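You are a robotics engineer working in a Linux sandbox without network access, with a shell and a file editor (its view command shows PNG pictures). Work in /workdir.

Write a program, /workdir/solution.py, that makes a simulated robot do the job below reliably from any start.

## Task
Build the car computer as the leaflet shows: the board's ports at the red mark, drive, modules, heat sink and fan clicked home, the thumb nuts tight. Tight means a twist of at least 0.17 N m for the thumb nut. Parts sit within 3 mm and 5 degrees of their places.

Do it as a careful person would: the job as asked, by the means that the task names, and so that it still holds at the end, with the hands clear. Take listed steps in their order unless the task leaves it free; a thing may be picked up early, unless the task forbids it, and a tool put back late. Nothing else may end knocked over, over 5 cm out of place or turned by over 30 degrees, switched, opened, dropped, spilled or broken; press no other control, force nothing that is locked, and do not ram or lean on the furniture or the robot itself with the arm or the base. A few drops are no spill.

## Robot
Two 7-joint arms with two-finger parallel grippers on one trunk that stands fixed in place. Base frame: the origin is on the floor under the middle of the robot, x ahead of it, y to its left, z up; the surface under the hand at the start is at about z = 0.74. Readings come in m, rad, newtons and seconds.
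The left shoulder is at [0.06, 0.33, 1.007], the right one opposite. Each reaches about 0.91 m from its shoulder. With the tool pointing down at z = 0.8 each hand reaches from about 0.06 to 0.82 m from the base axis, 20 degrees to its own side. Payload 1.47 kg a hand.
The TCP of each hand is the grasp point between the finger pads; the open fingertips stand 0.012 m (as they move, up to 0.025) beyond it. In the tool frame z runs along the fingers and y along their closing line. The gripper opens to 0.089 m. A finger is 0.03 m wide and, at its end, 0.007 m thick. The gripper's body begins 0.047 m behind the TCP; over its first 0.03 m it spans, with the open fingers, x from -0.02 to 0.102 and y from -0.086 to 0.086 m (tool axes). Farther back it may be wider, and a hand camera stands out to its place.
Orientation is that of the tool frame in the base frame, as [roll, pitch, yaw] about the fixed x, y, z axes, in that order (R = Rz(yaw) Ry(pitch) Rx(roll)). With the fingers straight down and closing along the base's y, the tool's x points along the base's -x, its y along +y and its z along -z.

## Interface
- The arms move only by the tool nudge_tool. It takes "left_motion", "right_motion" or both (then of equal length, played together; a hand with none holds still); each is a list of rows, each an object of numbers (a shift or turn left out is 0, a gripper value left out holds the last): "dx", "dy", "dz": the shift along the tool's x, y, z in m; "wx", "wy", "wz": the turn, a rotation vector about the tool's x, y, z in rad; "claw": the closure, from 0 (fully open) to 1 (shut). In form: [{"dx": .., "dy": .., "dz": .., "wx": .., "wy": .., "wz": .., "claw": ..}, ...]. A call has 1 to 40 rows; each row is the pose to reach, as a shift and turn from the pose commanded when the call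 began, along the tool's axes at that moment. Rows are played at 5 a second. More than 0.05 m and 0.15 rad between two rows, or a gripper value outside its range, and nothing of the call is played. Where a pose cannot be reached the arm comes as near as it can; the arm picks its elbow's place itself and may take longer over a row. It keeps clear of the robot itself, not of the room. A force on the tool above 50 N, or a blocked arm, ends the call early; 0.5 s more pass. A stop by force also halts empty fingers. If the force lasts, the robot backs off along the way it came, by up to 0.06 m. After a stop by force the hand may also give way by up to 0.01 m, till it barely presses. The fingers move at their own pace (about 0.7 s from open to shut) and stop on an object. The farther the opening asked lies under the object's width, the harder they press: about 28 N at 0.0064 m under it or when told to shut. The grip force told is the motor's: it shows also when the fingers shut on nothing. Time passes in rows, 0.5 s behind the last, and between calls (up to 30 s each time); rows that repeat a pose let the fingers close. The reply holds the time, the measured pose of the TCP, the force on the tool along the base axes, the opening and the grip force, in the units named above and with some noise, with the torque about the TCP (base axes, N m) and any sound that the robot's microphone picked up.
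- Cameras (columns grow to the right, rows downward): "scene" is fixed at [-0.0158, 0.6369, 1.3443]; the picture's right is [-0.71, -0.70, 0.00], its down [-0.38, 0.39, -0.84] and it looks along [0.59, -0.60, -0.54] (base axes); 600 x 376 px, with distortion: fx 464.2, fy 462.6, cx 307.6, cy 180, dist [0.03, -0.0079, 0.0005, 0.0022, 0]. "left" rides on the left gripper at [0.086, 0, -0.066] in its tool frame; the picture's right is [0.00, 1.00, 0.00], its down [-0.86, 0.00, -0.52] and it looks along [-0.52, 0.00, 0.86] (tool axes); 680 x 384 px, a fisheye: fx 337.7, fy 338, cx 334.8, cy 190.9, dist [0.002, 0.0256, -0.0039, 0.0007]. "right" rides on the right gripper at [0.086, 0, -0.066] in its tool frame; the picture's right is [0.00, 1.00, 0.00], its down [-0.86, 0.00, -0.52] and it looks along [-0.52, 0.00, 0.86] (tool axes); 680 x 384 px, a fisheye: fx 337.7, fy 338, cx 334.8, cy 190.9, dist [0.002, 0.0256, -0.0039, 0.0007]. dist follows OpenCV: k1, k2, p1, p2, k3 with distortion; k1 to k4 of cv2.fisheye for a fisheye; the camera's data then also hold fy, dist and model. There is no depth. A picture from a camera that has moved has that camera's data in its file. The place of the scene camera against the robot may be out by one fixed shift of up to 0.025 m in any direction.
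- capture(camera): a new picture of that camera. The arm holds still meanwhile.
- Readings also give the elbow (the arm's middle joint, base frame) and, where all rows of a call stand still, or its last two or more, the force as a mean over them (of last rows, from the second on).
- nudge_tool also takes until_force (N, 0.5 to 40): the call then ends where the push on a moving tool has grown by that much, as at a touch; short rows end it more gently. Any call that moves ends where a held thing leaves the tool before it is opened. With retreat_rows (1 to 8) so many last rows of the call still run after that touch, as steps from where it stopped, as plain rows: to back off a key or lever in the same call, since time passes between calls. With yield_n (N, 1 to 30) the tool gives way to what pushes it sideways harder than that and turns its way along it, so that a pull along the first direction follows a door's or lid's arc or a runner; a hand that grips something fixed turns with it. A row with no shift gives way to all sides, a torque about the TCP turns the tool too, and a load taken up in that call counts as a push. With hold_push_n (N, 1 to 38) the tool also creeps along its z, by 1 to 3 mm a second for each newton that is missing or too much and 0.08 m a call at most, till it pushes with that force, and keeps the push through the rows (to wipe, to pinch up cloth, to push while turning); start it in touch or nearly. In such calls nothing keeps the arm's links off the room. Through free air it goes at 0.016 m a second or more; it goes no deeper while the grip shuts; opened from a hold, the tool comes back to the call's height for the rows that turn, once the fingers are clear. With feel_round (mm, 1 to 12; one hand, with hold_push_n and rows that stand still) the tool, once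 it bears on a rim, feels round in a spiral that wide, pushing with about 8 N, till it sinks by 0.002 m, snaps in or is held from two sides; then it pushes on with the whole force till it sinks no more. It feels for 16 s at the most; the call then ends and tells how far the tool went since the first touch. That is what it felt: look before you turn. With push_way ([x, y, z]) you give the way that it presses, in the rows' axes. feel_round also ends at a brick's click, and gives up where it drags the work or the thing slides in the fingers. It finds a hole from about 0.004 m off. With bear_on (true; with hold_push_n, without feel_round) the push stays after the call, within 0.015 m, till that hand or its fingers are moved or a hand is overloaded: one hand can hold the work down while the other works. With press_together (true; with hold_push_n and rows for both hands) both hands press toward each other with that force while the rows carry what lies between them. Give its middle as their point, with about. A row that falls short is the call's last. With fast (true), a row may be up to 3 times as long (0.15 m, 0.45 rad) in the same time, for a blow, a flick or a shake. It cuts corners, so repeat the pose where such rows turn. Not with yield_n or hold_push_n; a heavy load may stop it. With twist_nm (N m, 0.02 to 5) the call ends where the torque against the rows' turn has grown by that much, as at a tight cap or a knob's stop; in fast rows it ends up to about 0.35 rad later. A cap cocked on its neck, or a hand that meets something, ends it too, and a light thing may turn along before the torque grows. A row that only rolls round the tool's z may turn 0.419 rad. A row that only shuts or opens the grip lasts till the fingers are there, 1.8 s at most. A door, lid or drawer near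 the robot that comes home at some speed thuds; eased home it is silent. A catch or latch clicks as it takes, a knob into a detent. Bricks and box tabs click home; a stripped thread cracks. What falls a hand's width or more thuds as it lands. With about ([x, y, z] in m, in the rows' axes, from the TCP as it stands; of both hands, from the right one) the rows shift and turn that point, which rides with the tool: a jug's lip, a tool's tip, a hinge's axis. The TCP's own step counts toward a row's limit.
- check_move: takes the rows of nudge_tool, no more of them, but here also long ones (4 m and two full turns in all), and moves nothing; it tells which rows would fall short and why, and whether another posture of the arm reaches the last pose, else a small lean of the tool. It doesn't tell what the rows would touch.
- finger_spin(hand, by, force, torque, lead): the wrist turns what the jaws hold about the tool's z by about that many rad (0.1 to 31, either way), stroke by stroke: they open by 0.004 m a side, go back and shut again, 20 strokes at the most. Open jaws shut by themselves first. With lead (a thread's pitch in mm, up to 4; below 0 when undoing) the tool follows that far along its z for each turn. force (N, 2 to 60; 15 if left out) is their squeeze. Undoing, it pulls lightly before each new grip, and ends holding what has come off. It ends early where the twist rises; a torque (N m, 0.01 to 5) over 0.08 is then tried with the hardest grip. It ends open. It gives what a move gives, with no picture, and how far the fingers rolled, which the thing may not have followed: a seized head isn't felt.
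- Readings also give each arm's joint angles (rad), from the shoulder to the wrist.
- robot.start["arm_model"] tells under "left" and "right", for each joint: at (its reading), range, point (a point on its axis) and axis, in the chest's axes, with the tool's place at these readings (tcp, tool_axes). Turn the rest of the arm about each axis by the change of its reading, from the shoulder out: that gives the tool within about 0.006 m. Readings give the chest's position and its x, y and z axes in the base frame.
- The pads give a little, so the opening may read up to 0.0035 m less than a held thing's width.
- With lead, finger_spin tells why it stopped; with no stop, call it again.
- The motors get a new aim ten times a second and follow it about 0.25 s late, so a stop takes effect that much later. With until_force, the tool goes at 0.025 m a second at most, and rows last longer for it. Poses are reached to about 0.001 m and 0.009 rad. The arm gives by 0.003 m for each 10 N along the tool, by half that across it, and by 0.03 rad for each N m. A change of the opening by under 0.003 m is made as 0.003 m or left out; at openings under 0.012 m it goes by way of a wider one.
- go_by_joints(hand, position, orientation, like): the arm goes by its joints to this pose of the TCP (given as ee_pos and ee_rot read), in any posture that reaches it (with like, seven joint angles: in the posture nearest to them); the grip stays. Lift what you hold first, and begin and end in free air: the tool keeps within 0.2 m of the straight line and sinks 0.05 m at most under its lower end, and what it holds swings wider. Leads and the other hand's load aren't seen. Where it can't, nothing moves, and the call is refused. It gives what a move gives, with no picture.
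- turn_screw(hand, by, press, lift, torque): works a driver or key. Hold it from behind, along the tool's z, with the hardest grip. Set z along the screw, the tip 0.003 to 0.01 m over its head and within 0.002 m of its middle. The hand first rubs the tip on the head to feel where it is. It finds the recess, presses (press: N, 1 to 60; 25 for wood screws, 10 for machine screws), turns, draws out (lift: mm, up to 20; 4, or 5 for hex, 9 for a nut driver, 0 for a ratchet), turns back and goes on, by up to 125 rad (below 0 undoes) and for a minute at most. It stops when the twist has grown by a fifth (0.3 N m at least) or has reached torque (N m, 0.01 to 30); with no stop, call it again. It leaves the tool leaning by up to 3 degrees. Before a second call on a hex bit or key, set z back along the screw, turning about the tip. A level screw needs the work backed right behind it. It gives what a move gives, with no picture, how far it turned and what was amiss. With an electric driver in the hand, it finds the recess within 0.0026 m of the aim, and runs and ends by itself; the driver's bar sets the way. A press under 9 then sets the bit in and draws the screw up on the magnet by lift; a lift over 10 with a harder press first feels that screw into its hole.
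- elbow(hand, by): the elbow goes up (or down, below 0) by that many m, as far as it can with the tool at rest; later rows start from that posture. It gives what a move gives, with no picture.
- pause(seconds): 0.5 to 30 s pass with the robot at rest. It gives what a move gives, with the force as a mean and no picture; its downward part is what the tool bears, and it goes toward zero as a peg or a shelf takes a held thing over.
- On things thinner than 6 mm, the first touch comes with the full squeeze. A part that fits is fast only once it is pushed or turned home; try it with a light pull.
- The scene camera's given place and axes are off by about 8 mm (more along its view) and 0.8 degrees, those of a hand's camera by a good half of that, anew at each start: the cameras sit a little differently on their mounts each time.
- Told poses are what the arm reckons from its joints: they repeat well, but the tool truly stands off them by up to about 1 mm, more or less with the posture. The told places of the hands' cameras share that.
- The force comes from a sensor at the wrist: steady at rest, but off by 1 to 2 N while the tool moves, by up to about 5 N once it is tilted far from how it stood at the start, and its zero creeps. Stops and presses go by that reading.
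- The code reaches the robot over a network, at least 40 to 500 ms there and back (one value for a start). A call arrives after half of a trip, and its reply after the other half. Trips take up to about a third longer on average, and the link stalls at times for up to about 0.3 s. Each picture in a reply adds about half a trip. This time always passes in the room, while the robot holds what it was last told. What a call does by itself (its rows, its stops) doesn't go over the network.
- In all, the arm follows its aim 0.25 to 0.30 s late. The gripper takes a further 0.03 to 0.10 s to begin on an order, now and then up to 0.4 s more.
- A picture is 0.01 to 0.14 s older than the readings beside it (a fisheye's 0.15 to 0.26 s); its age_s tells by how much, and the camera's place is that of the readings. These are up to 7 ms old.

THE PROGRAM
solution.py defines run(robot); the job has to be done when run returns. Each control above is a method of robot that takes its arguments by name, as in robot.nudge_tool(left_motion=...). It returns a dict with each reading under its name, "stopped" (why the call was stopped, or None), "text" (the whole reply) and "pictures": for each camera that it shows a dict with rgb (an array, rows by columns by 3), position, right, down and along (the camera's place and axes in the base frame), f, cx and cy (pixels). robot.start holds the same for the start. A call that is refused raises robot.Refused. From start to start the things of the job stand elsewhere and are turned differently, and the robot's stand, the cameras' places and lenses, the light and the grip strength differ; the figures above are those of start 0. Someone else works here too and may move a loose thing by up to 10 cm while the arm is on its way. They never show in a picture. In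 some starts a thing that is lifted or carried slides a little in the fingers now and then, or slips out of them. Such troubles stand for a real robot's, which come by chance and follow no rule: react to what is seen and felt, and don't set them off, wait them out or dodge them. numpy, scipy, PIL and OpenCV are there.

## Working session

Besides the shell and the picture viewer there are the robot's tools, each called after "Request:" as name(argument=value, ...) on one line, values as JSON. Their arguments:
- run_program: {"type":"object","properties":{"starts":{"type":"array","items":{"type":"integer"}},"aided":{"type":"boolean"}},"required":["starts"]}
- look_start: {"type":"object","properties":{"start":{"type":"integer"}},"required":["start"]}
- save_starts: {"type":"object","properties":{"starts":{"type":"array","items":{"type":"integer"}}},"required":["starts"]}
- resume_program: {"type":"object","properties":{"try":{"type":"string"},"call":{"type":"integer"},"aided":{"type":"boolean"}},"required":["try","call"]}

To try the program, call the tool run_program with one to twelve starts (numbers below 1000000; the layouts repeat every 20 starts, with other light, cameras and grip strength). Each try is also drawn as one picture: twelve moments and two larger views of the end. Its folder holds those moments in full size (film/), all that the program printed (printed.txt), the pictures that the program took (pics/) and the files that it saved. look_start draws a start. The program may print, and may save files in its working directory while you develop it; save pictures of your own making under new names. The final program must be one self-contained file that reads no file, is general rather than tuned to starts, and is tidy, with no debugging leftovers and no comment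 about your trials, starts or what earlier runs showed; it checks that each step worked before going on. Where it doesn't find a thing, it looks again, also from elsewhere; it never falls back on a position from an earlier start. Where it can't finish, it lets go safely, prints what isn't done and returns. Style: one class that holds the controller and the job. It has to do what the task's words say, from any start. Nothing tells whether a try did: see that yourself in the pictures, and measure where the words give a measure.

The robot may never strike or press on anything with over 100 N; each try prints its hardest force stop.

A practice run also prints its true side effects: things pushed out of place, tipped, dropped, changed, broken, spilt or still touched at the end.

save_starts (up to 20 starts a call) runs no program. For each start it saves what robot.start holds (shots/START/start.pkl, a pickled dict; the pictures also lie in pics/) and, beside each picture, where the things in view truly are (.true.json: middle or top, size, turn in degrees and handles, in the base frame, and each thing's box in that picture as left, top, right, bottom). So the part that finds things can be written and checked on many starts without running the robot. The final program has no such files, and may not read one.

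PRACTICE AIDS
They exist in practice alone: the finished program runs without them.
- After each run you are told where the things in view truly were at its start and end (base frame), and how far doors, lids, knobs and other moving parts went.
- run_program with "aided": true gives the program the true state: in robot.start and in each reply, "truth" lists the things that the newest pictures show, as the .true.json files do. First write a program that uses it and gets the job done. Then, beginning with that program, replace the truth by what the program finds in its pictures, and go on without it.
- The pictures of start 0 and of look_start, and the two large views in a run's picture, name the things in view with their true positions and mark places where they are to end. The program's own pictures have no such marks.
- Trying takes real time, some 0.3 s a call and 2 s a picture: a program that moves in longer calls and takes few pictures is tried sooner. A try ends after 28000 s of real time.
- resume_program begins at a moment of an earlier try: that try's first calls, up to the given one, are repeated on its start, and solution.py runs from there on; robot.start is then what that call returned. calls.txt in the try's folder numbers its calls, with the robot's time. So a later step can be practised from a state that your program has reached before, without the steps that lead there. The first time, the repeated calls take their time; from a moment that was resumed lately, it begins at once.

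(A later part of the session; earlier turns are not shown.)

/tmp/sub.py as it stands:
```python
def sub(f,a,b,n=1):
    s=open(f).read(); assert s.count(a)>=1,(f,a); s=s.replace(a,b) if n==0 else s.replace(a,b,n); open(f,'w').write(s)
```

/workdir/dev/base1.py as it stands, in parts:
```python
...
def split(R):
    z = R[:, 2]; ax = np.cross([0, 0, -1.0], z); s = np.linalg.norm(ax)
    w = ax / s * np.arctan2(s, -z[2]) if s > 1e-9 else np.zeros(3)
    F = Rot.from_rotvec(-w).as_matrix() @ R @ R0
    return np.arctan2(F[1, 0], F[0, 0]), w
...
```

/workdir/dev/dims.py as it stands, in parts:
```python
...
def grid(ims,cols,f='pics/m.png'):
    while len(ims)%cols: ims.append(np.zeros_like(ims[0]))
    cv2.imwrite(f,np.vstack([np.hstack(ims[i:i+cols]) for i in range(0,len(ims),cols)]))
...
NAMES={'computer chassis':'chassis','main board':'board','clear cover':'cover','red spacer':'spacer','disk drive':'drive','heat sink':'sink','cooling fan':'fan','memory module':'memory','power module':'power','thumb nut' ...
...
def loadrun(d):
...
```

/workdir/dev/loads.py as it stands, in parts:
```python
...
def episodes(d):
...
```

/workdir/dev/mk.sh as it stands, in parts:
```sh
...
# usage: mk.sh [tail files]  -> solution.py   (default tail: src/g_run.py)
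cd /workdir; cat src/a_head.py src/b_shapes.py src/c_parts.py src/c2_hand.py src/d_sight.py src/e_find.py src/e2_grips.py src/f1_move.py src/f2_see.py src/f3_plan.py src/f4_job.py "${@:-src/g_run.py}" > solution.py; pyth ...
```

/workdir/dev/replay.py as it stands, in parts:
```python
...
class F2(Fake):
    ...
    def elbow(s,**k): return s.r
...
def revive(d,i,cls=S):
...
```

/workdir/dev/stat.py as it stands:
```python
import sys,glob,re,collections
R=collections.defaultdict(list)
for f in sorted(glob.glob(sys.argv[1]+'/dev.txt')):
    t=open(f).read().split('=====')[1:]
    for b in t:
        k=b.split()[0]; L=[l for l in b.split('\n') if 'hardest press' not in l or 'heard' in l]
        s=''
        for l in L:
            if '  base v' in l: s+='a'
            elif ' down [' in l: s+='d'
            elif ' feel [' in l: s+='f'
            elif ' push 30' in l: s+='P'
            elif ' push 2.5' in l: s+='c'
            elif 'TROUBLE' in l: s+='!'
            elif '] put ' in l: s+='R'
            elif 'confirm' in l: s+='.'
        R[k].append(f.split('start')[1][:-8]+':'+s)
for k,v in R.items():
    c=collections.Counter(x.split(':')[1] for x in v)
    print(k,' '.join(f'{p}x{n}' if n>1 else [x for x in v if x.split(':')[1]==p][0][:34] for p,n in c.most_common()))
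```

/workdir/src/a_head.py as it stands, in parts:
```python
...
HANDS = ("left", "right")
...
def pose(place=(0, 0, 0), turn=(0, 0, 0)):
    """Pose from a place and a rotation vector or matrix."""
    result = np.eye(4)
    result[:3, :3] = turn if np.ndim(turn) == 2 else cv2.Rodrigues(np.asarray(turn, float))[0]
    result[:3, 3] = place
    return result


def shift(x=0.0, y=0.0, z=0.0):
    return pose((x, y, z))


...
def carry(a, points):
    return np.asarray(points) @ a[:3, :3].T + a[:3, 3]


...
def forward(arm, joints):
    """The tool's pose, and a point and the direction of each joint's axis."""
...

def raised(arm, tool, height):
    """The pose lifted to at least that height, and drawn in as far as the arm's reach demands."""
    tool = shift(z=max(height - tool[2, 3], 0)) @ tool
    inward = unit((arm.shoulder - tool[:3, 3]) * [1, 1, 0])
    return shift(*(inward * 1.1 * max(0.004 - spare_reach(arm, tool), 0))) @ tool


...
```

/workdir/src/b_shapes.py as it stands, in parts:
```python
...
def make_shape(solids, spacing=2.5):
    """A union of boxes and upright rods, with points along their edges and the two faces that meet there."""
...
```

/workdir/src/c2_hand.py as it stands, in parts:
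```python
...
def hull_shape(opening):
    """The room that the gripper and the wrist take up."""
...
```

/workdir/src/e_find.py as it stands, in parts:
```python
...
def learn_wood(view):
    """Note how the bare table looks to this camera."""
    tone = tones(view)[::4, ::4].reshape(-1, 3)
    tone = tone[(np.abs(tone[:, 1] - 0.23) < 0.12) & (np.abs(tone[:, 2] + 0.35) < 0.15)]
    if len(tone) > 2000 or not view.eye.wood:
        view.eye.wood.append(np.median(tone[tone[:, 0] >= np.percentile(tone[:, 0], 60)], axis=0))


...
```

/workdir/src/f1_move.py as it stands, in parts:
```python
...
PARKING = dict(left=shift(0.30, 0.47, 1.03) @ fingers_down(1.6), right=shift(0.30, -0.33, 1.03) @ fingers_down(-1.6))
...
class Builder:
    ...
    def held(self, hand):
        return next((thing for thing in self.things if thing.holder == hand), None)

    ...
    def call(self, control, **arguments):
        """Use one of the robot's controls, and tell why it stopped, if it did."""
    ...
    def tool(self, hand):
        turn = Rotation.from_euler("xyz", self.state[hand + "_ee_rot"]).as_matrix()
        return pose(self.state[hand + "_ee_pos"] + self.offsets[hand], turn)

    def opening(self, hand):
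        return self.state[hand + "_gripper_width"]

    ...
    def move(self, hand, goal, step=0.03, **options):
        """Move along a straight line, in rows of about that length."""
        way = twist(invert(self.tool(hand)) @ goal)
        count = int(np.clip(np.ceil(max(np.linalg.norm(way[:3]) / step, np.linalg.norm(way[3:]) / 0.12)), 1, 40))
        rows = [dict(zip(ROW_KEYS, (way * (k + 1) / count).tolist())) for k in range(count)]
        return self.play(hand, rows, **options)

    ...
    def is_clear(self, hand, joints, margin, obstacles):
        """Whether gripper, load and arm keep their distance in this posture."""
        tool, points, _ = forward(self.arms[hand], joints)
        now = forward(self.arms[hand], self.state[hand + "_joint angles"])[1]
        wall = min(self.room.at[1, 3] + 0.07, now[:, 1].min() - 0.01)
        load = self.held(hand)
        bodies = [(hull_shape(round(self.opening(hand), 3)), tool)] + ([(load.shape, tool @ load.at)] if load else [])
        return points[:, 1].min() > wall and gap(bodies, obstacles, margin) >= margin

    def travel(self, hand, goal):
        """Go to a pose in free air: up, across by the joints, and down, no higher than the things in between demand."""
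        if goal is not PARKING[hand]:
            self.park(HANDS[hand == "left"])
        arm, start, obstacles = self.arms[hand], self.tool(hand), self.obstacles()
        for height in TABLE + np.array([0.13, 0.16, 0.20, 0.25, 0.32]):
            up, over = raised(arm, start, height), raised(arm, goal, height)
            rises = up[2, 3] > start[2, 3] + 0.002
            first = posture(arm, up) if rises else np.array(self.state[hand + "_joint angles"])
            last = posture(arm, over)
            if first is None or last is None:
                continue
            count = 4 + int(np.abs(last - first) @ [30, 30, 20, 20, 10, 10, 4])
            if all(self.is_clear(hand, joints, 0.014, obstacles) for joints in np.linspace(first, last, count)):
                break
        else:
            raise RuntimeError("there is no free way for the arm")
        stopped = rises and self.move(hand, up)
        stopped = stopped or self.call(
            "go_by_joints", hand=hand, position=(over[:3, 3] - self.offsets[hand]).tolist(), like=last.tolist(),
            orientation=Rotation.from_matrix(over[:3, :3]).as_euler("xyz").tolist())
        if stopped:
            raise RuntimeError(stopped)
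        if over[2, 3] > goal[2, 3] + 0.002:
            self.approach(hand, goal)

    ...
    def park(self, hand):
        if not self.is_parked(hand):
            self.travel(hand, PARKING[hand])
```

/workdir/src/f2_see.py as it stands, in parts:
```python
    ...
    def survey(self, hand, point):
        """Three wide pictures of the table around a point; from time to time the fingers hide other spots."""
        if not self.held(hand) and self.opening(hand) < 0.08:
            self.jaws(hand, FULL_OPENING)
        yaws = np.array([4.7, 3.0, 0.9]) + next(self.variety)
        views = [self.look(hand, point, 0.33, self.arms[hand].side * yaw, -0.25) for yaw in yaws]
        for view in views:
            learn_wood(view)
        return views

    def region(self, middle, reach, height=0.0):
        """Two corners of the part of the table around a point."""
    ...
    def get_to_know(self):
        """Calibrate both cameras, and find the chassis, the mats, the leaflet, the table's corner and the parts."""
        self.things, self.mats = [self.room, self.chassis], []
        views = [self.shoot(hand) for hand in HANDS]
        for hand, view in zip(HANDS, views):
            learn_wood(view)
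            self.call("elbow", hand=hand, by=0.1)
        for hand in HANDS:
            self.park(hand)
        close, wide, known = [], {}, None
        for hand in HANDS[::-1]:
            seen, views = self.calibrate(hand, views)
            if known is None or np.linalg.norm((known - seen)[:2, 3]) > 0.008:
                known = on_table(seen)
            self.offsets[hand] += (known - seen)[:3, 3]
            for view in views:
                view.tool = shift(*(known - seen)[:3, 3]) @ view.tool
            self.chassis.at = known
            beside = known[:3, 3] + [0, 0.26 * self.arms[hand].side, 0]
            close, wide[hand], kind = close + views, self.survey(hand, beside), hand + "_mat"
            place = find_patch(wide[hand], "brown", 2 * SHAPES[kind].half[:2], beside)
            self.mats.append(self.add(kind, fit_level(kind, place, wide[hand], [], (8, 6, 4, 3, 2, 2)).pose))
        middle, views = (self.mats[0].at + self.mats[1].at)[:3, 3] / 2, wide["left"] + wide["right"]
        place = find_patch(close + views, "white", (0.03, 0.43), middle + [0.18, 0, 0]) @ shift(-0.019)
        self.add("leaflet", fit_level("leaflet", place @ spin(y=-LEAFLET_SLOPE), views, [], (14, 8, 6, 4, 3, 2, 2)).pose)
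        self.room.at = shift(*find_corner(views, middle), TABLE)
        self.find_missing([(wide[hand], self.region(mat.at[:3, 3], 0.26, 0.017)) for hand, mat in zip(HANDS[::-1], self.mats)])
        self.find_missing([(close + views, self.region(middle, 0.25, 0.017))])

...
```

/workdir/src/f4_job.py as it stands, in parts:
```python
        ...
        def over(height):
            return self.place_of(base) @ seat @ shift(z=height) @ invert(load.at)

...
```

```bash
cd /workdir; cat > dev/mkset.py <<'EOF'
# cache of views with loads -> /tmp/set.pkl
exec(open('dev/loads.py').read().split("if __name__")[0])
S=[]
for d in sorted(glob.glob(sys.argv[1])):
    V,eyes=loadrun(d)
    for e in episodes(d):
        for j,(i,D,tt,bt,sl,w) in enumerate(e['views'][:2]):
            v=V[i]; del v.rgb; v.image=v.image.astype(np.float16)
            S.append(SimpleNamespace(run=d[-2:],i=i,j=j,kind=e['kind'],at=e['at'],D=D,tt=tt,v=v,tag=v.tag.split()[0]))
pickle.dump(S,open('/tmp/set.pkl','wb')); print(len(S))
EOF
python3 dev/mkset.py 'runs/014_start*'
cat > /tmp/t4.py <<'EOF'
exec(open('dev/dims.py').read())
S=pickle.load(open('/tmp/set.pkl','rb'))
for s in S: s.v.image=s.v.image.astype(np.float32)
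def sp(r,c,h,H=42): return make_shape((rod("red",0,0,r,c,H-c)+(rod("red",0,0,r-c,0,H) if c else [])+rod("hole",0,0,h,-0.02,0)+rod("hole",0,0,h,H,H+.02)),2.5)
def nut(r,c,h,hub=7): return make_shape(rod("yellow",0,0,r,6+c,15-c)+(rod("yellow",0,0,r-c,6,15) if c else [])+rod("yellow",0,0,hub,0,6)+rod("hole",0,0,h,-0.02,0)+rod("hole",0,0,h,15,15.02))
for kind,variants in (('spacer',[(sp,a) for a in ((7,0,3.6),(7,0,3.2),(7,.7,3.2),(7,.7,3.6),(7,1,3.4),(6.8,.7,3.2),(7,.7,3.0))]),('nut',[(nut,a) for a in ((12.5,0,3.2),(12.5,.5,3.2),(12.5,.8,3.2),(12.5,.5,3.4),(12.3,0,3.2))])):
  for f,a in variants:
    sh=f(*a); R=[]
    for s in S:
        if s.kind==kind and s.tag=='aim' and abs(s.D[2])<2:
            P=s.v.tool@s.at; ac=s.at[1,:3]**2
            r=fit(sh,P,[s.v],np.r_[0.0003*ac+0.003*(1-ac),[0.02]*3],(5,4,3,2,2))
            R.append([r.match,r.count,*((carry(r.pose,sh.middle)-carry(P,sh.middle))@s.v.tool[:3,:3]*1e3-s.D)])
    R=np.array(R); print(kind,a,len(R),np.median(R,0),R.std(0)[2:])
EOF
OMP_NUM_THREADS=1 python3 /tmp/t4.py
```

```text
384
spacer (7, 0, 3.6) 96 [ 0.66 34.   -1.19 -0.09  0.03] [0.74 0.59 0.71]
spacer (7, 0, 3.2) 96 [ 0.64 34.   -0.96 -0.08 -0.14] [0.69 0.6  0.57]
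spacer (7, 0.7, 3.2) 96 [ 0.61 35.    0.58 -0.06 -1.54] [0.64 0.59 0.58]
spacer (7, 0.7, 3.6) 96 [ 0.64 34.    0.32 -0.05 -1.47] [0.72 0.59 0.72]
spacer (7, 1, 3.4) 96 [ 0.6  34.    0.98 -0.05 -1.95] [0.84 0.6  0.9 ]
spacer (6.8, 0.7, 3.2) 96 [ 0.61 39.    1.11 -0.01 -1.98] [0.77 0.59 0.7 ]
spacer (7, 0.7, 3.0) 96 [ 0.56 35.    0.57 -0.05 -1.52] [0.68 0.59 0.63]
nut (12.5, 0, 3.2) 92 [ 0.78 44.   -0.57 -0.15 -0.17] [0.38 0.64 0.34]
nut (12.5, 0.5, 3.2) 92 [ 0.79 50.    1.04 -0.13 -1.76] [0.38 0.63 0.37]
nut (12.5, 0.8, 3.2) 92 [ 0.77 48.    2.07 -0.1  -2.85] [0.41 0.63 0.41]
nut (12.5, 0.5, 3.4) 92 [ 0.81 50.    1.09 -0.14 -1.84] [0.39 0.63 0.38]
nut (12.3, 0, 3.2) 92 [ 0.78 48.    0.39 -0.14 -1.06] [0.4  0.63 0.35]
```

```bash
cd /workdir; cat > /tmp/t5.py <<'EOF'
exec(open('dev/dims.py').read())
np.set_printoptions(precision=1)
S=pickle.load(open('/tmp/set.pkl','rb'))
for s in S: s.v.image=s.v.image.astype(np.float32)
BASE=dict(drive='chassis',board='chassis',power='board',memory='board',sink='board',fan='board',spacer='chassis',cover='chassis',nut='chassis')
def one(s):
    v=s.v; sh=SHAPES[s.kind]; P=v.tool@s.at; th=v.meta['things']; ob=[(SHAPES[k],p) for k,p,h in th if h not in HANDS and k!='room']
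    up,ac=P[2,:3]**2,s.at[1,:3]**2; firm=np.r_[[0.0003]*3,0.01*ac+0.004*(1-ac)]; loose=firm+np.r_[0.004*up,0.1*ac*(sh.radius>0.06)]
    kept=fit(sh,P,[v],firm,(3,2,2),ob); sl=max((fit(sh,shift(z=-d*MM)@P,[v],loose,(8,5,3,2,2),ob) for d in (3,7,11)),key=lambda r:r.match)
    f=lambda p:(carry(p,sh.middle)-carry(P,sh.middle))@v.tool[:3,:3]*1e3
    bk=BASE[s.kind]; B=next(p for k,p,h in th if k==bk and h not in HANDS)
    bl=[(SHAPES[k],kept.pose if h in HANDS else p) for k,p,h in th if k not in(bk,'room','cover')]
    r=fit(SHAPES[bk],B,[v],[0.002,0.002,0.0007,0.002,0.002,0.02],(10,6,4,3,2,2),bl)
    T=[t for t in v.meta['truth'] if NAMES.get(t['name'])==bk]
    eb=(carry(r.pose,SHAPES[bk].middle)-T[0]['centre'])*[1,1,0]@v.tool[:3,:3]*1e3 if T else np.full(3,np.nan)
    return dict(run=s.run,i=s.i,kind=s.kind,j=s.j,D=s.D,none=-s.D-eb,kept=f(kept.pose)-s.D-eb,km=kept.match,sm=sl.match,slide=f(sl.pose),bm=r.match)
R=[one(s) for s in S if s.tag=='aim']; pickle.dump(R,open('/tmp/R.pkl','wb'))
for k in BASE:
  for j in (0,1):
    Q=[r for r in R if r['kind']==k and r['j']==j and abs(r['D'][2])<2.2]
    print(k,j,len(Q),*[f"{n} {np.nanmean([r[n][:2] for r in Q],0)}±{np.nanstd([r[n][:2] for r in Q],0)}" for n in('none','kept')],'km %.2f min %.2f bm min %.2f'%(np.median([r['km'] for r in Q]),min(r['km'] for r in Q),min(r['bm'] for r in Q)))
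for r in R:
    if r['sm']>r['km']+0.05 and abs(r['slide'][2])>1.5 or r['D'][2]>2.2: print(r['run'],r['i'],r['kind'],'%.2f %.2f'%(r['km'],r['sm']),r['slide'],r['D'])
EOF
OMP_NUM_THREADS=1 python3 /tmp/t5.py
```

```text
drive 0 12 none [0.1 0.1]±[0.3 0.4] kept [0.  0.1]±[0.2 0.4] km 0.66 min 0.53 bm min 0.80
drive 1 12 none [-0.   0.1]±[0.6 0.4] kept [-0.1  0.1]±[0.5 0.5] km 0.59 min 0.56 bm min 0.71
board 0 10 none [ 0.1 -0.1]±[0.7 0.6] kept [ 0.1 -0.1]±[0.5 0.6] km 0.72 min 0.66 bm min 0.68
board 1 10 none [ 0.2 -0.2]±[0.7 0.4] kept [ 0.2 -0.3]±[0.5 0.5] km 0.72 min 0.67 bm min 0.63
power 0 9 none [0.3 0.2]±[0.5 0.3] kept [0.2 0.1]±[0.5 0.3] km 0.74 min 0.50 bm min 0.74
power 1 9 none [ 0.3 -0.1]±[0.4 0.3] kept [ 0.4 -0.2]±[0.4 0.3] km 0.66 min 0.61 bm min 0.68
memory 0 11 none [0.8 0.2]±[0.5 0.4] kept [0.8 0.1]±[0.5 0.4] km 0.61 min 0.52 bm min 0.65
memory 1 11 none [0.5 0.1]±[0.6 0.4] kept [ 0.5 -0. ]±[0.6 0.4] km 0.58 min 0.39 bm min 0.67
sink 0 12 none [ 0.2 -0. ]±[0.4 0.4] kept [ 0.2 -0.1]±[0.5 0.4] km 0.71 min 0.51 bm min 0.58
sink 1 12 none [ 0.1 -0. ]±[0.5 0.3] kept [0.2 0. ]±[0.5 0.3] km 0.63 min 0.52 bm min 0.60
fan 0 14 none [-0.1  0.1]±[0.6 0.5] kept [-0.4  0.1]±[0.7 0.5] km 0.58 min 0.46 bm min 0.59
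fan 1 14 none [-0.2  0.1]±[0.6 0.4] kept [-0.3  0.2]±[0.7 0.4] km 0.42 min 0.26 bm min 0.56
spacer 0 48 none [0.3 0. ]±[0.6 0.5] kept [0. 0.]±[0.6 0.5] km 0.60 min 0.29 bm min 0.72
spacer 1 48 none [0.2 0. ]±[0.6 0.5] kept [-0.  0.]±[0.6 0.5] km 0.62 min 0.24 bm min 0.71
cover 0 12 none [-0.1  0.2]±[0.4 0.3] kept [0.1 0.1]±[0.4 0.3] km 0.70 min 0.60 bm min 0.61
cover 1 12 none [0.  0.2]±[0.4 0.4] kept [0.2 0.2]±[0.4 0.4] km 0.68 min 0.61 bm min 0.63
nut 0 46 none [0.4 0. ]±[0.5 0.5] kept [0.2 0. ]±[0.5 0.5] km 0.78 min 0.56 bm min 0.65
nut 1 46 none [0.4 0. ]±[0.7 0.5] kept [0.3 0. ]±[0.7 0.5] km 0.77 min 0.60 bm min 0.69
41 24 board 0.31 0.73 [-0.6  0.1  5.7] [ 0.8 -0.2  6.4]
41 25 board 0.29 0.73 [-0.6  0.1  5.8] [0.7 0.5 6.2]
46 28 board 0.33 0.73 [-0.3 -0.   3.4] [-0.  -0.   4.5]
46 29 board 0.45 0.71 [-0.3 -0.   3.5] [-0.1  0.2  4.4]
46 39 memory 0.62 0.75 [-0.1 -0.   8.7] [-0.3 -0.4 -0.4]
46 100 fan 0.26 0.32 [ 0.7 -0.2  2. ] [-0.4 -0.8  0.5]
47 105 nut 0.46 0.82 [-0.  -0.1  2.2] [0.8 0.3 2.9]
47 106 nut 0.54 0.83 [-0.1 -0.1  2.2] [0.  0.6 2.9]
50 37 memory 0.58 0.67 [-0.  -0.2  8.8] [ 0.4  0.2 -0.8]
```

```bash
cd /workdir; grep -B4 -A22 "TROUBLE  the board has" runs/014_start47/dev.txt | cut -c1-170 | head -24;  echo; grep -B3 -A12 "TROUBLE  the memory has" runs/014_start53/dev.txt | cut -c1-170; echo; grep -B3 -A12 "TROUBLE  the spacer has sl" runs/014_start54/dev.txt | cut -c1-170; echo;  grep -B3 -A12 "TROUBLE  stopped" runs/014_start54/dev.txt | cut -c1-170; echo; grep -A9 "TROUBLE  the spacer has not" runs/014_start50/dev.txt | cut -c1-170
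```

```text
[ 195]   find board 0.55(0.68)[657 419 764]<[0 0 1] y1 t10/10> | rest []
[ 195] take board left c0.4 w18 d10 slant 10/0 open 32/32 v23
[ 211]   last 0.76/702 [ 0.  -0.3  0.5 -0.1 -0.  -0.1] <[0 0 1] y1 t10/10> w 17.8
[ 215]     ! 108 nudge_tool stopped in row 3 (left hand): the held thing left the tool; the commanded pose is now the measured one
[ 215] TROUBLE  the board has slipped out of the fingers
[ 216] look_round [626.1 387.8 900.6] v 24
[ 230]   find board 0.59(0.73)[619 401 767]<[-1  0  1] y-0 t0/0> | rest []
[ 230]   chassis [497.7  73.1 740.1] -7.9 <[ 2 -2] y0 t0/0>
[ 230] ===== board try 1 call 119
[ 230] inspect board v 27
[ 242]   find board 0.63(0.78)[620 401 767]<[0 0 1] y-0 t0/0> | rest []
[ 242] take board left c0.5 w18 d10 slant 0/0 open 32/32 v29
[ 261]   last 0.76/702 [0.2 0.2 0.1 0.  0.1 0. ] <[0 0 1] y-0 t0/0> w 17.8
[ 271]   load 0.80/0.81/514  [ 0.4 -0.  -0.   0.  -0.2 -0.1] <[-1  0  1] y0 t0/0>
[ 271]   base v30 0.72/140 [-2.5  1.4  0.1  0. ] <[-1  0] y0 t0/0>
[ 274]   load 0.81/0.82/514  [-0.   0.   0.1 -0.1  0.1 -0.1] <[0 0 1] y0 t0/0>
[ 274]   base v31 0.69/147 [ 0.2 -0.1  0.2  0. ] <[0 0] y0 t0/0>
[ 279]     down [ 0.7 -0.7 44.4] F [-0.2  0.4  0.5] M [-1 -2  0]
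[ 283]     push 2.5 r0.7 [ 0.6 -0.8 36.3] F [-0.3  0.8 -1.4] M [0 8 3]
[ 286]     down [ 0.4 -0.5  0.8] F [ 0.2  0.5 -0.9] M [-7  4 -1]
[ 290]   confirm v32 0.72/703 [ 0.3 -0.5  0.7  0.2  0.6 -0.4] <[0 0 1] y-0 t1/0> seat <[0 1 1] y0 t0/0>
[ 290] ===== power try 0 call 155
[ 290] inspect power v 33
[ 309]   find power 0.58(0.72)[532 253 766]<[ 0 -1  2] y-0 t1/0> | rest [0.13]

[ 297] take memory left c0.0 w4 d15 slant 0/0 open 18/18 v34
[ 317]   last 0.62/108 [-0.2 -0.3 -0.2 -0.   0.2 -0.2] <[-1  0 -1] y0 t0/0> w 3.6
[ 320]     ! 191 nudge_tool stopped in row 3 (left hand): the held thing left the tool; the commanded pose is now the measured one
[ 320] TROUBLE  the memory has slipped out of the fingers
[ 321] look_round [588.3 212.9 900.5] v 35
[ 336]   find memory 0.63(0.69)[557 235 756]<[-2  3  0] y7 t73/102> | rest [0.48, 0.48]
[ 336]   chassis [503.2  40.4 740.1] -168.1 <[0 0] y-0 t0/0>
[ 336] ===== memory try 1 call 202
[ 336] inspect memory v 38
[ 358]   find memory 0.62(0.69)[559 231 757]<[ 0 -1  1] y-0 t102/102> | rest [0.46, 0.46]
[ 358] TROUBLE  there is no way to bring the memory to its place
[ 365] look_round [569.3 249.1 848.2] v 40
[ 376]   chassis [503.2  40.4 740.1] -168.1 <[0 0] y-0 t0/0>
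[ 376] ===== memory try 2 call 222
[ 376] inspect memory v 43
[ 390]   find memory 0.63(0.70)[558 231 757]<[-1 -1  1] y-0 t102/102> | rest [0.46, 0.46]

[1145] take spacer right c5.7 w14 d5 slant 45/45 open 28/28 v90
[1172]   last 0.80/60 [ 1.3 -0.2  0.5 -0.2  0.   0. ] <[-1  0  2] t90/90> w 12.8
[1174] put [ 545.7 -155.3  748. ] t0
[1185] TROUBLE  the spacer has slipped out of the fingers
[1186]     ! 597 nudge_tool stopped in row 1 (right hand): the held thing left the tool; the commanded pose is now the measured one
[1186] look_round [ 536.6 -135.2  812.3] v 91
[1206]   find spacer 0.87(0.95)[ 544 -152  769]<[0 0 0] t0/180> | rest [0.2]
[1206]   chassis [649.   21.5 739.6] -95.0 <[-1  2] y0 t0/0>
[1206] ===== spacer try 1 call 608
[1206] inspect spacer v 94
[1232]   find spacer 0.83(0.92)[ 544 -152  769]<[0 0 0] t0/180> | rest [0.24, 0.19]
[1232] take spacer right c1.0 w14 d15 slant 0/0 open 28/22 v96
[1257]   last 0.89/66 [ 0.5 -0.  -0.   0.  -0.5  0. ] <[-1  0  1] t0/180> w 13.1
[1267]   load 0.69/0.70/33  [-1.8  0.1  1.1 -0.   0.6  0. ] <[-1  0  0] t0/180>
[1267]   base v97 0.90/272 [ 1.5 -0.2  0.   0.2] <[-1  0] y0 t0/0>
[1270]   load 0.71/0.73/33  [-1.5  0.   1.6 -0.1  0.5  0. ] <[-1  1  1] t0/180>

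[2264] take nut right c0.6 w25 d11 slant 0/0 open 39/39 v140
[2288]   last 0.80/54 [ 0.6  0.1 -0.2  0.1 -0.1  0. ] <[0 0 1] t0/0> w 24.8
[2294]     ! 965 go_by_joints heard: thud | stopped (right hand): the held thing left the tool; the commanded pose is now the measured one
[2294] TROUBLE  stopped (right hand): the held thing left the tool; the commanded pose is now the measured one
[2296] look_round [ 474.8 -260.   910.6] v 141
[2314]   find nut 0.64(0.78)[ 464 -268  748]<[0 0 1] t0/0> | rest [0.26]
[2314]   chassis [648.9  20.5 739.7] -94.1 <[0 1] y-0 t0/0>
[2314] ===== nut try 1 call 976
[2314] inspect nut v 144
[2336]   find nut 0.86(0.95)[ 464 -268  748]<[0 0 1] t0/0> | rest [0.17, 0.12]
[2336] take nut right c0.6 w25 d11 slant 0/0 open 39/39 v146
[2354]   last 0.89/54 [ 0.5 -0.  -0.3  0.   0.1  0. ] <[-1  0  1] t0/0> w 24.8
[2365]   load 0.75/0.73/44  [-0.6  0.   0.3  0.  -0.2 -0. ] <[-1  0  1] t0/0>
[2365]   base v147 0.72/247 [ 0.7 -0.7  0.  -0.1] <[-1  0] y-0 t0/0>
[2368]   load 0.78/0.78/44  [-0.2  0.   0.2 -0.  -0.1  0. ] <[0 0 1] t0/1>
[2368]   base v148 0.69/237 [ 0.2 -0.8  0.2  0.2] <[-2  0] y-0 t0/0>

[ 946] TROUBLE  the spacer has not stayed on its post
[ 948] look_round [424.2  32.8 915.4] v 77
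[ 970]   find spacer 0.83(0.88)[439 -58 747]<[ 0 -1  1] t90/90> | rest [0.44, 0.34]
[ 970]   GONE ['spacer']
[ 970]   chassis [476.1  95.2 740.1] -169.3 <[-1 -1] y1 t0/0>
[ 970] ===== spacer try 1 call 546
[ 970] inspect spacer v 80
[1000]   find spacer 0.64(0.72)[439 -57 747]<[0 0 1] t90/90> | rest [0.19, 0.09]
[1000] TROUBLE  there is no way to bring the spacer to its place
[1009] look_round [431.1 -49.3 828.6] v 82
```

```bash
cd /workdir; cat > /tmp/t3.py <<'EOF'
exec(open('dev/dims.py').read())
ims=[]
for n,tag,kind,which in ((53,'inspect memory','memory',(2,3)),(50,'inspect spacer','spacer',None)):
    V,eyes=loadrun(f'runs/014_start{n}')
    I=[i for i,v in enumerate(V) if v.tag==tag]
    I=[I[w] for w in which] if which else [i for i in I if V[i].meta['clock']>975][:2]
    for i in I:
        v=V[i]; ims.append(cv2.resize(v.rgb[::-1,::-1,::-1],None,fx=1.1,fy=1.1)); print(i,[(t['name'],t['centre'],t['yaw'],t.get('tilt')) for t in v.meta['truth'] if NAMES.get(t['name'])==kind])
grid(ims,2)
EOF
python3 /tmp/t3.py
```

```text
38 [('memory module', [0.559, 0.232, 0.756], 88.0, 102)]
39 [('memory module', [0.559, 0.232, 0.756], 88.0, 102)]
80 [('red spacer', [0.439, -0.057, 0.746], -90.0, 90), ('red spacer', [0.524, 0.151, 0.792], -23.0, 0), ('red spacer', [0.541, 0.06, 0.792], -72.0, 0), ('red spacer', [0.413, 0.131, 0.792], 48.0, 0)]
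81 [('red spacer', [0.439, -0.057, 0.746], -90.0, 90), ('red spacer', [0.524, 0.151, 0.792], -23.0, 0), ('red spacer', [0.541, 0.06, 0.792], -72.0, 0), ('red spacer', [0.413, 0.131, 0.792], 48.0, 0)]
```

View /workdir/pics/m.png

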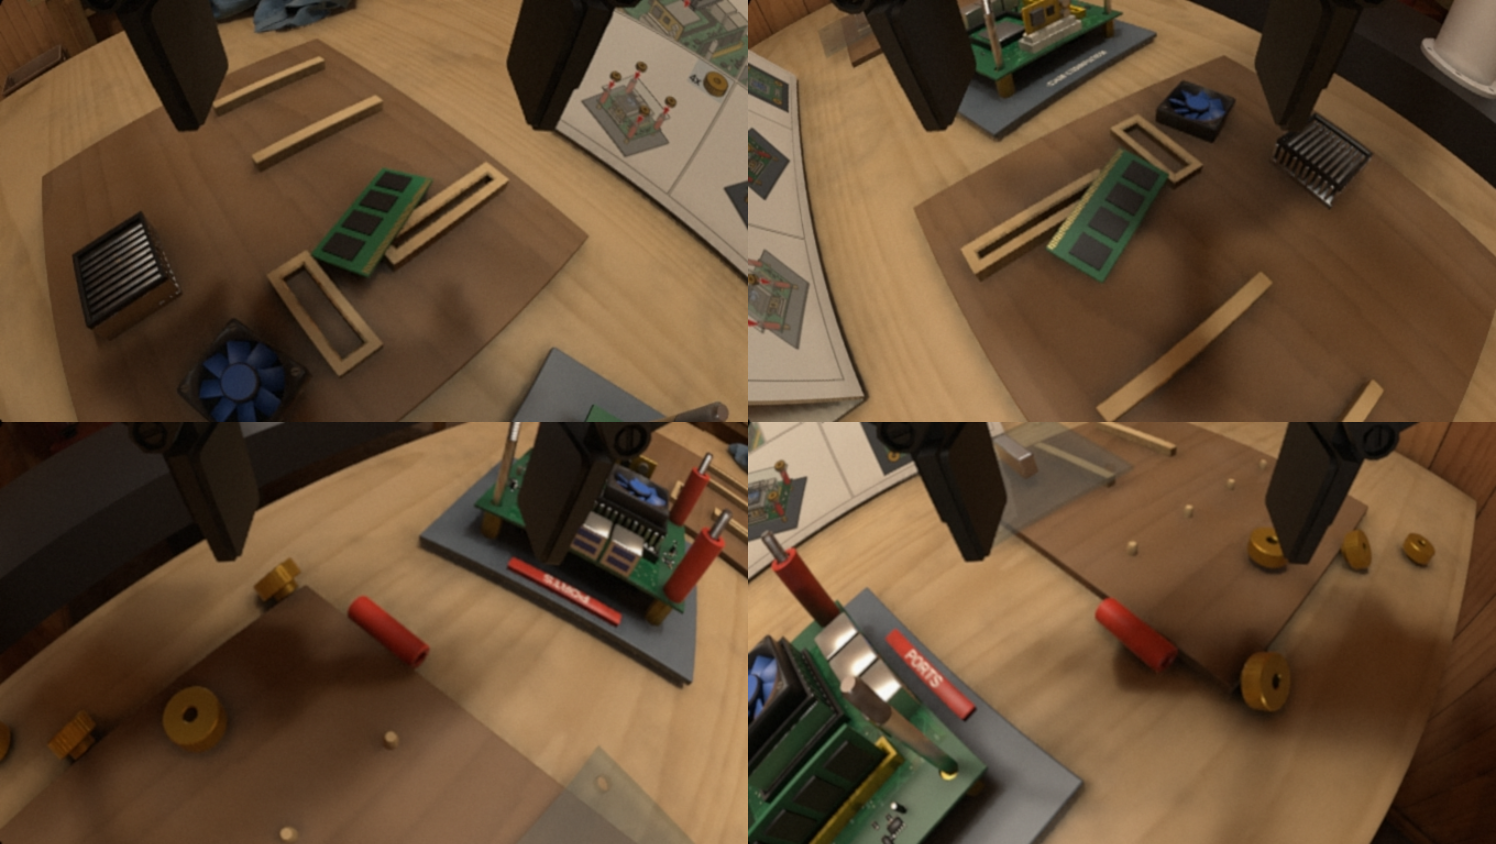

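```bash
cd /workdir
cat dev/sub.py; cat > /tmp/p1.py <<'EOF'
exec(open('dev/sub.py').read())
sub('src/a_head.py','''def raised(arm, tool, height):''','''def legs(arm, first, last):
    """The postures that split a move by the joints so that the tool stays near the straight line of each leg."""
    places = np.array([forward(arm, joints)[0][:3, 3] for joints in np.linspace(first, last, 9)])
    bulge = np.abs(places - np.linspace(places[0], places[-1], 9)) / [0.12, 0.12, 0.03]
    return np.linspace(first, last, 2 + int(np.sqrt(bulge.max())))[1:]


def rightmost(arm, joints):
    """How far to the right the arm reaches, with the housing that stands out from its elbow."""
    _, points, axes = forward(arm, joints)
    return min(points[:, 1].min() - 0.06, points[3, 1] - 0.118 * abs(axes[3, 1]))


def raised(arm, tool, height):''')
sub('src/f1_move.py','''        tool, points, _ = forward(self.arms[hand], joints)
        now = forward(self.arms[hand], self.state[hand + "_joint angles"])[1]
        wall = min(self.room.at[1, 3] + 0.07, now[:, 1].min() - 0.01)
        load = self.held(hand)
        bodies = [(hull_shape(round(self.opening(hand), 3)), tool)] + ([(load.shape, tool @ load.at)] if load else [])
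        return points[:, 1].min() > wall and gap(bodies, obstacles, margin) >= margin
''','''        arm, load = self.arms[hand], self.held(hand)
        wall = min(self.room.at[1, 3] + 0.012, rightmost(arm, self.state[hand + "_joint angles"]) - 0.004)
        tool = forward(arm, joints)[0]
        bodies = [(hull_shape(round(self.opening(hand), 3)), tool)] + ([(load.shape, tool @ load.at)] if load else [])
        return rightmost(arm, joints) > wall and gap(bodies, obstacles, margin) >= margin
''')
sub('src/f1_move.py','''        stopped = rises and self.move(hand, up)
        stopped = stopped or self.call(
            "go_by_joints", hand=hand, position=(over[:3, 3] - self.offsets[hand]).tolist(), like=last.tolist(),
            orientation=Rotation.from_matrix(over[:3, :3]).as_euler("xyz").tolist())
        if stopped:
''','''        stopped = rises and self.move(hand, up)
        for joints in legs(arm, first, last):
            tool = over if np.allclose(joints, last) else forward(arm, joints)[0]
            stopped = stopped or self.call(
                "go_by_joints", hand=hand, position=(tool[:3, 3] - self.offsets[hand]).tolist(), like=joints.tolist(),
                orientation=Rotation.from_matrix(tool[:3, :3]).as_euler("xyz").tolist())
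        if stopped:
''')
sub('src/f2_see.py','''        for hand, view in zip(HANDS, views):
            learn_wood(view)
            self.call("elbow", hand=hand, by=0.1)
        for hand in HANDS:
            self.park(hand)
''','''        for view in views:
            learn_wood(view)
        # The right elbow may start close to the wall, and swings away from it before the hand goes anywhere.
        self.travel("right", pose(self.tool("right")[:3, 3], PARKING["right"][:3, :3]))
''')
EOF
python3 /tmp/p1.py
```

```text
def sub(f,a,b,n=1):
    s=open(f).read(); assert s.count(a)>=1,(f,a); s=s.replace(a,b) if n==0 else s.replace(a,b,n); open(f,'w').write(s)
```

```bash
cd /workdir && wc -l src/*.py && cat dev/mk.sh
```

```text
  209 src/a_head.py
  118 src/b_shapes.py
   35 src/c2_hand.py
   40 src/c_parts.py
  124 src/d_sight.py
   88 src/e2_grips.py
  274 src/e_find.py
  179 src/f1_move.py
  178 src/f2_see.py
   94 src/f3_plan.py
  271 src/f4_job.py
    4 src/g_run.py
 1614 total
#!/bin/bash
# usage: mk.sh [tail files]  -> solution.py   (default tail: src/g_run.py)
cd /workdir; cat src/a_head.py src/b_shapes.py src/c_parts.py src/c2_hand.py src/d_sight.py src/e_find.py src/e2_grips.py src/f1_move.py src/f2_see.py src/f3_plan.py src/f4_job.py "${@:-src/g_run.py}" > solution.py; python3 -m py_compile solution.py
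```

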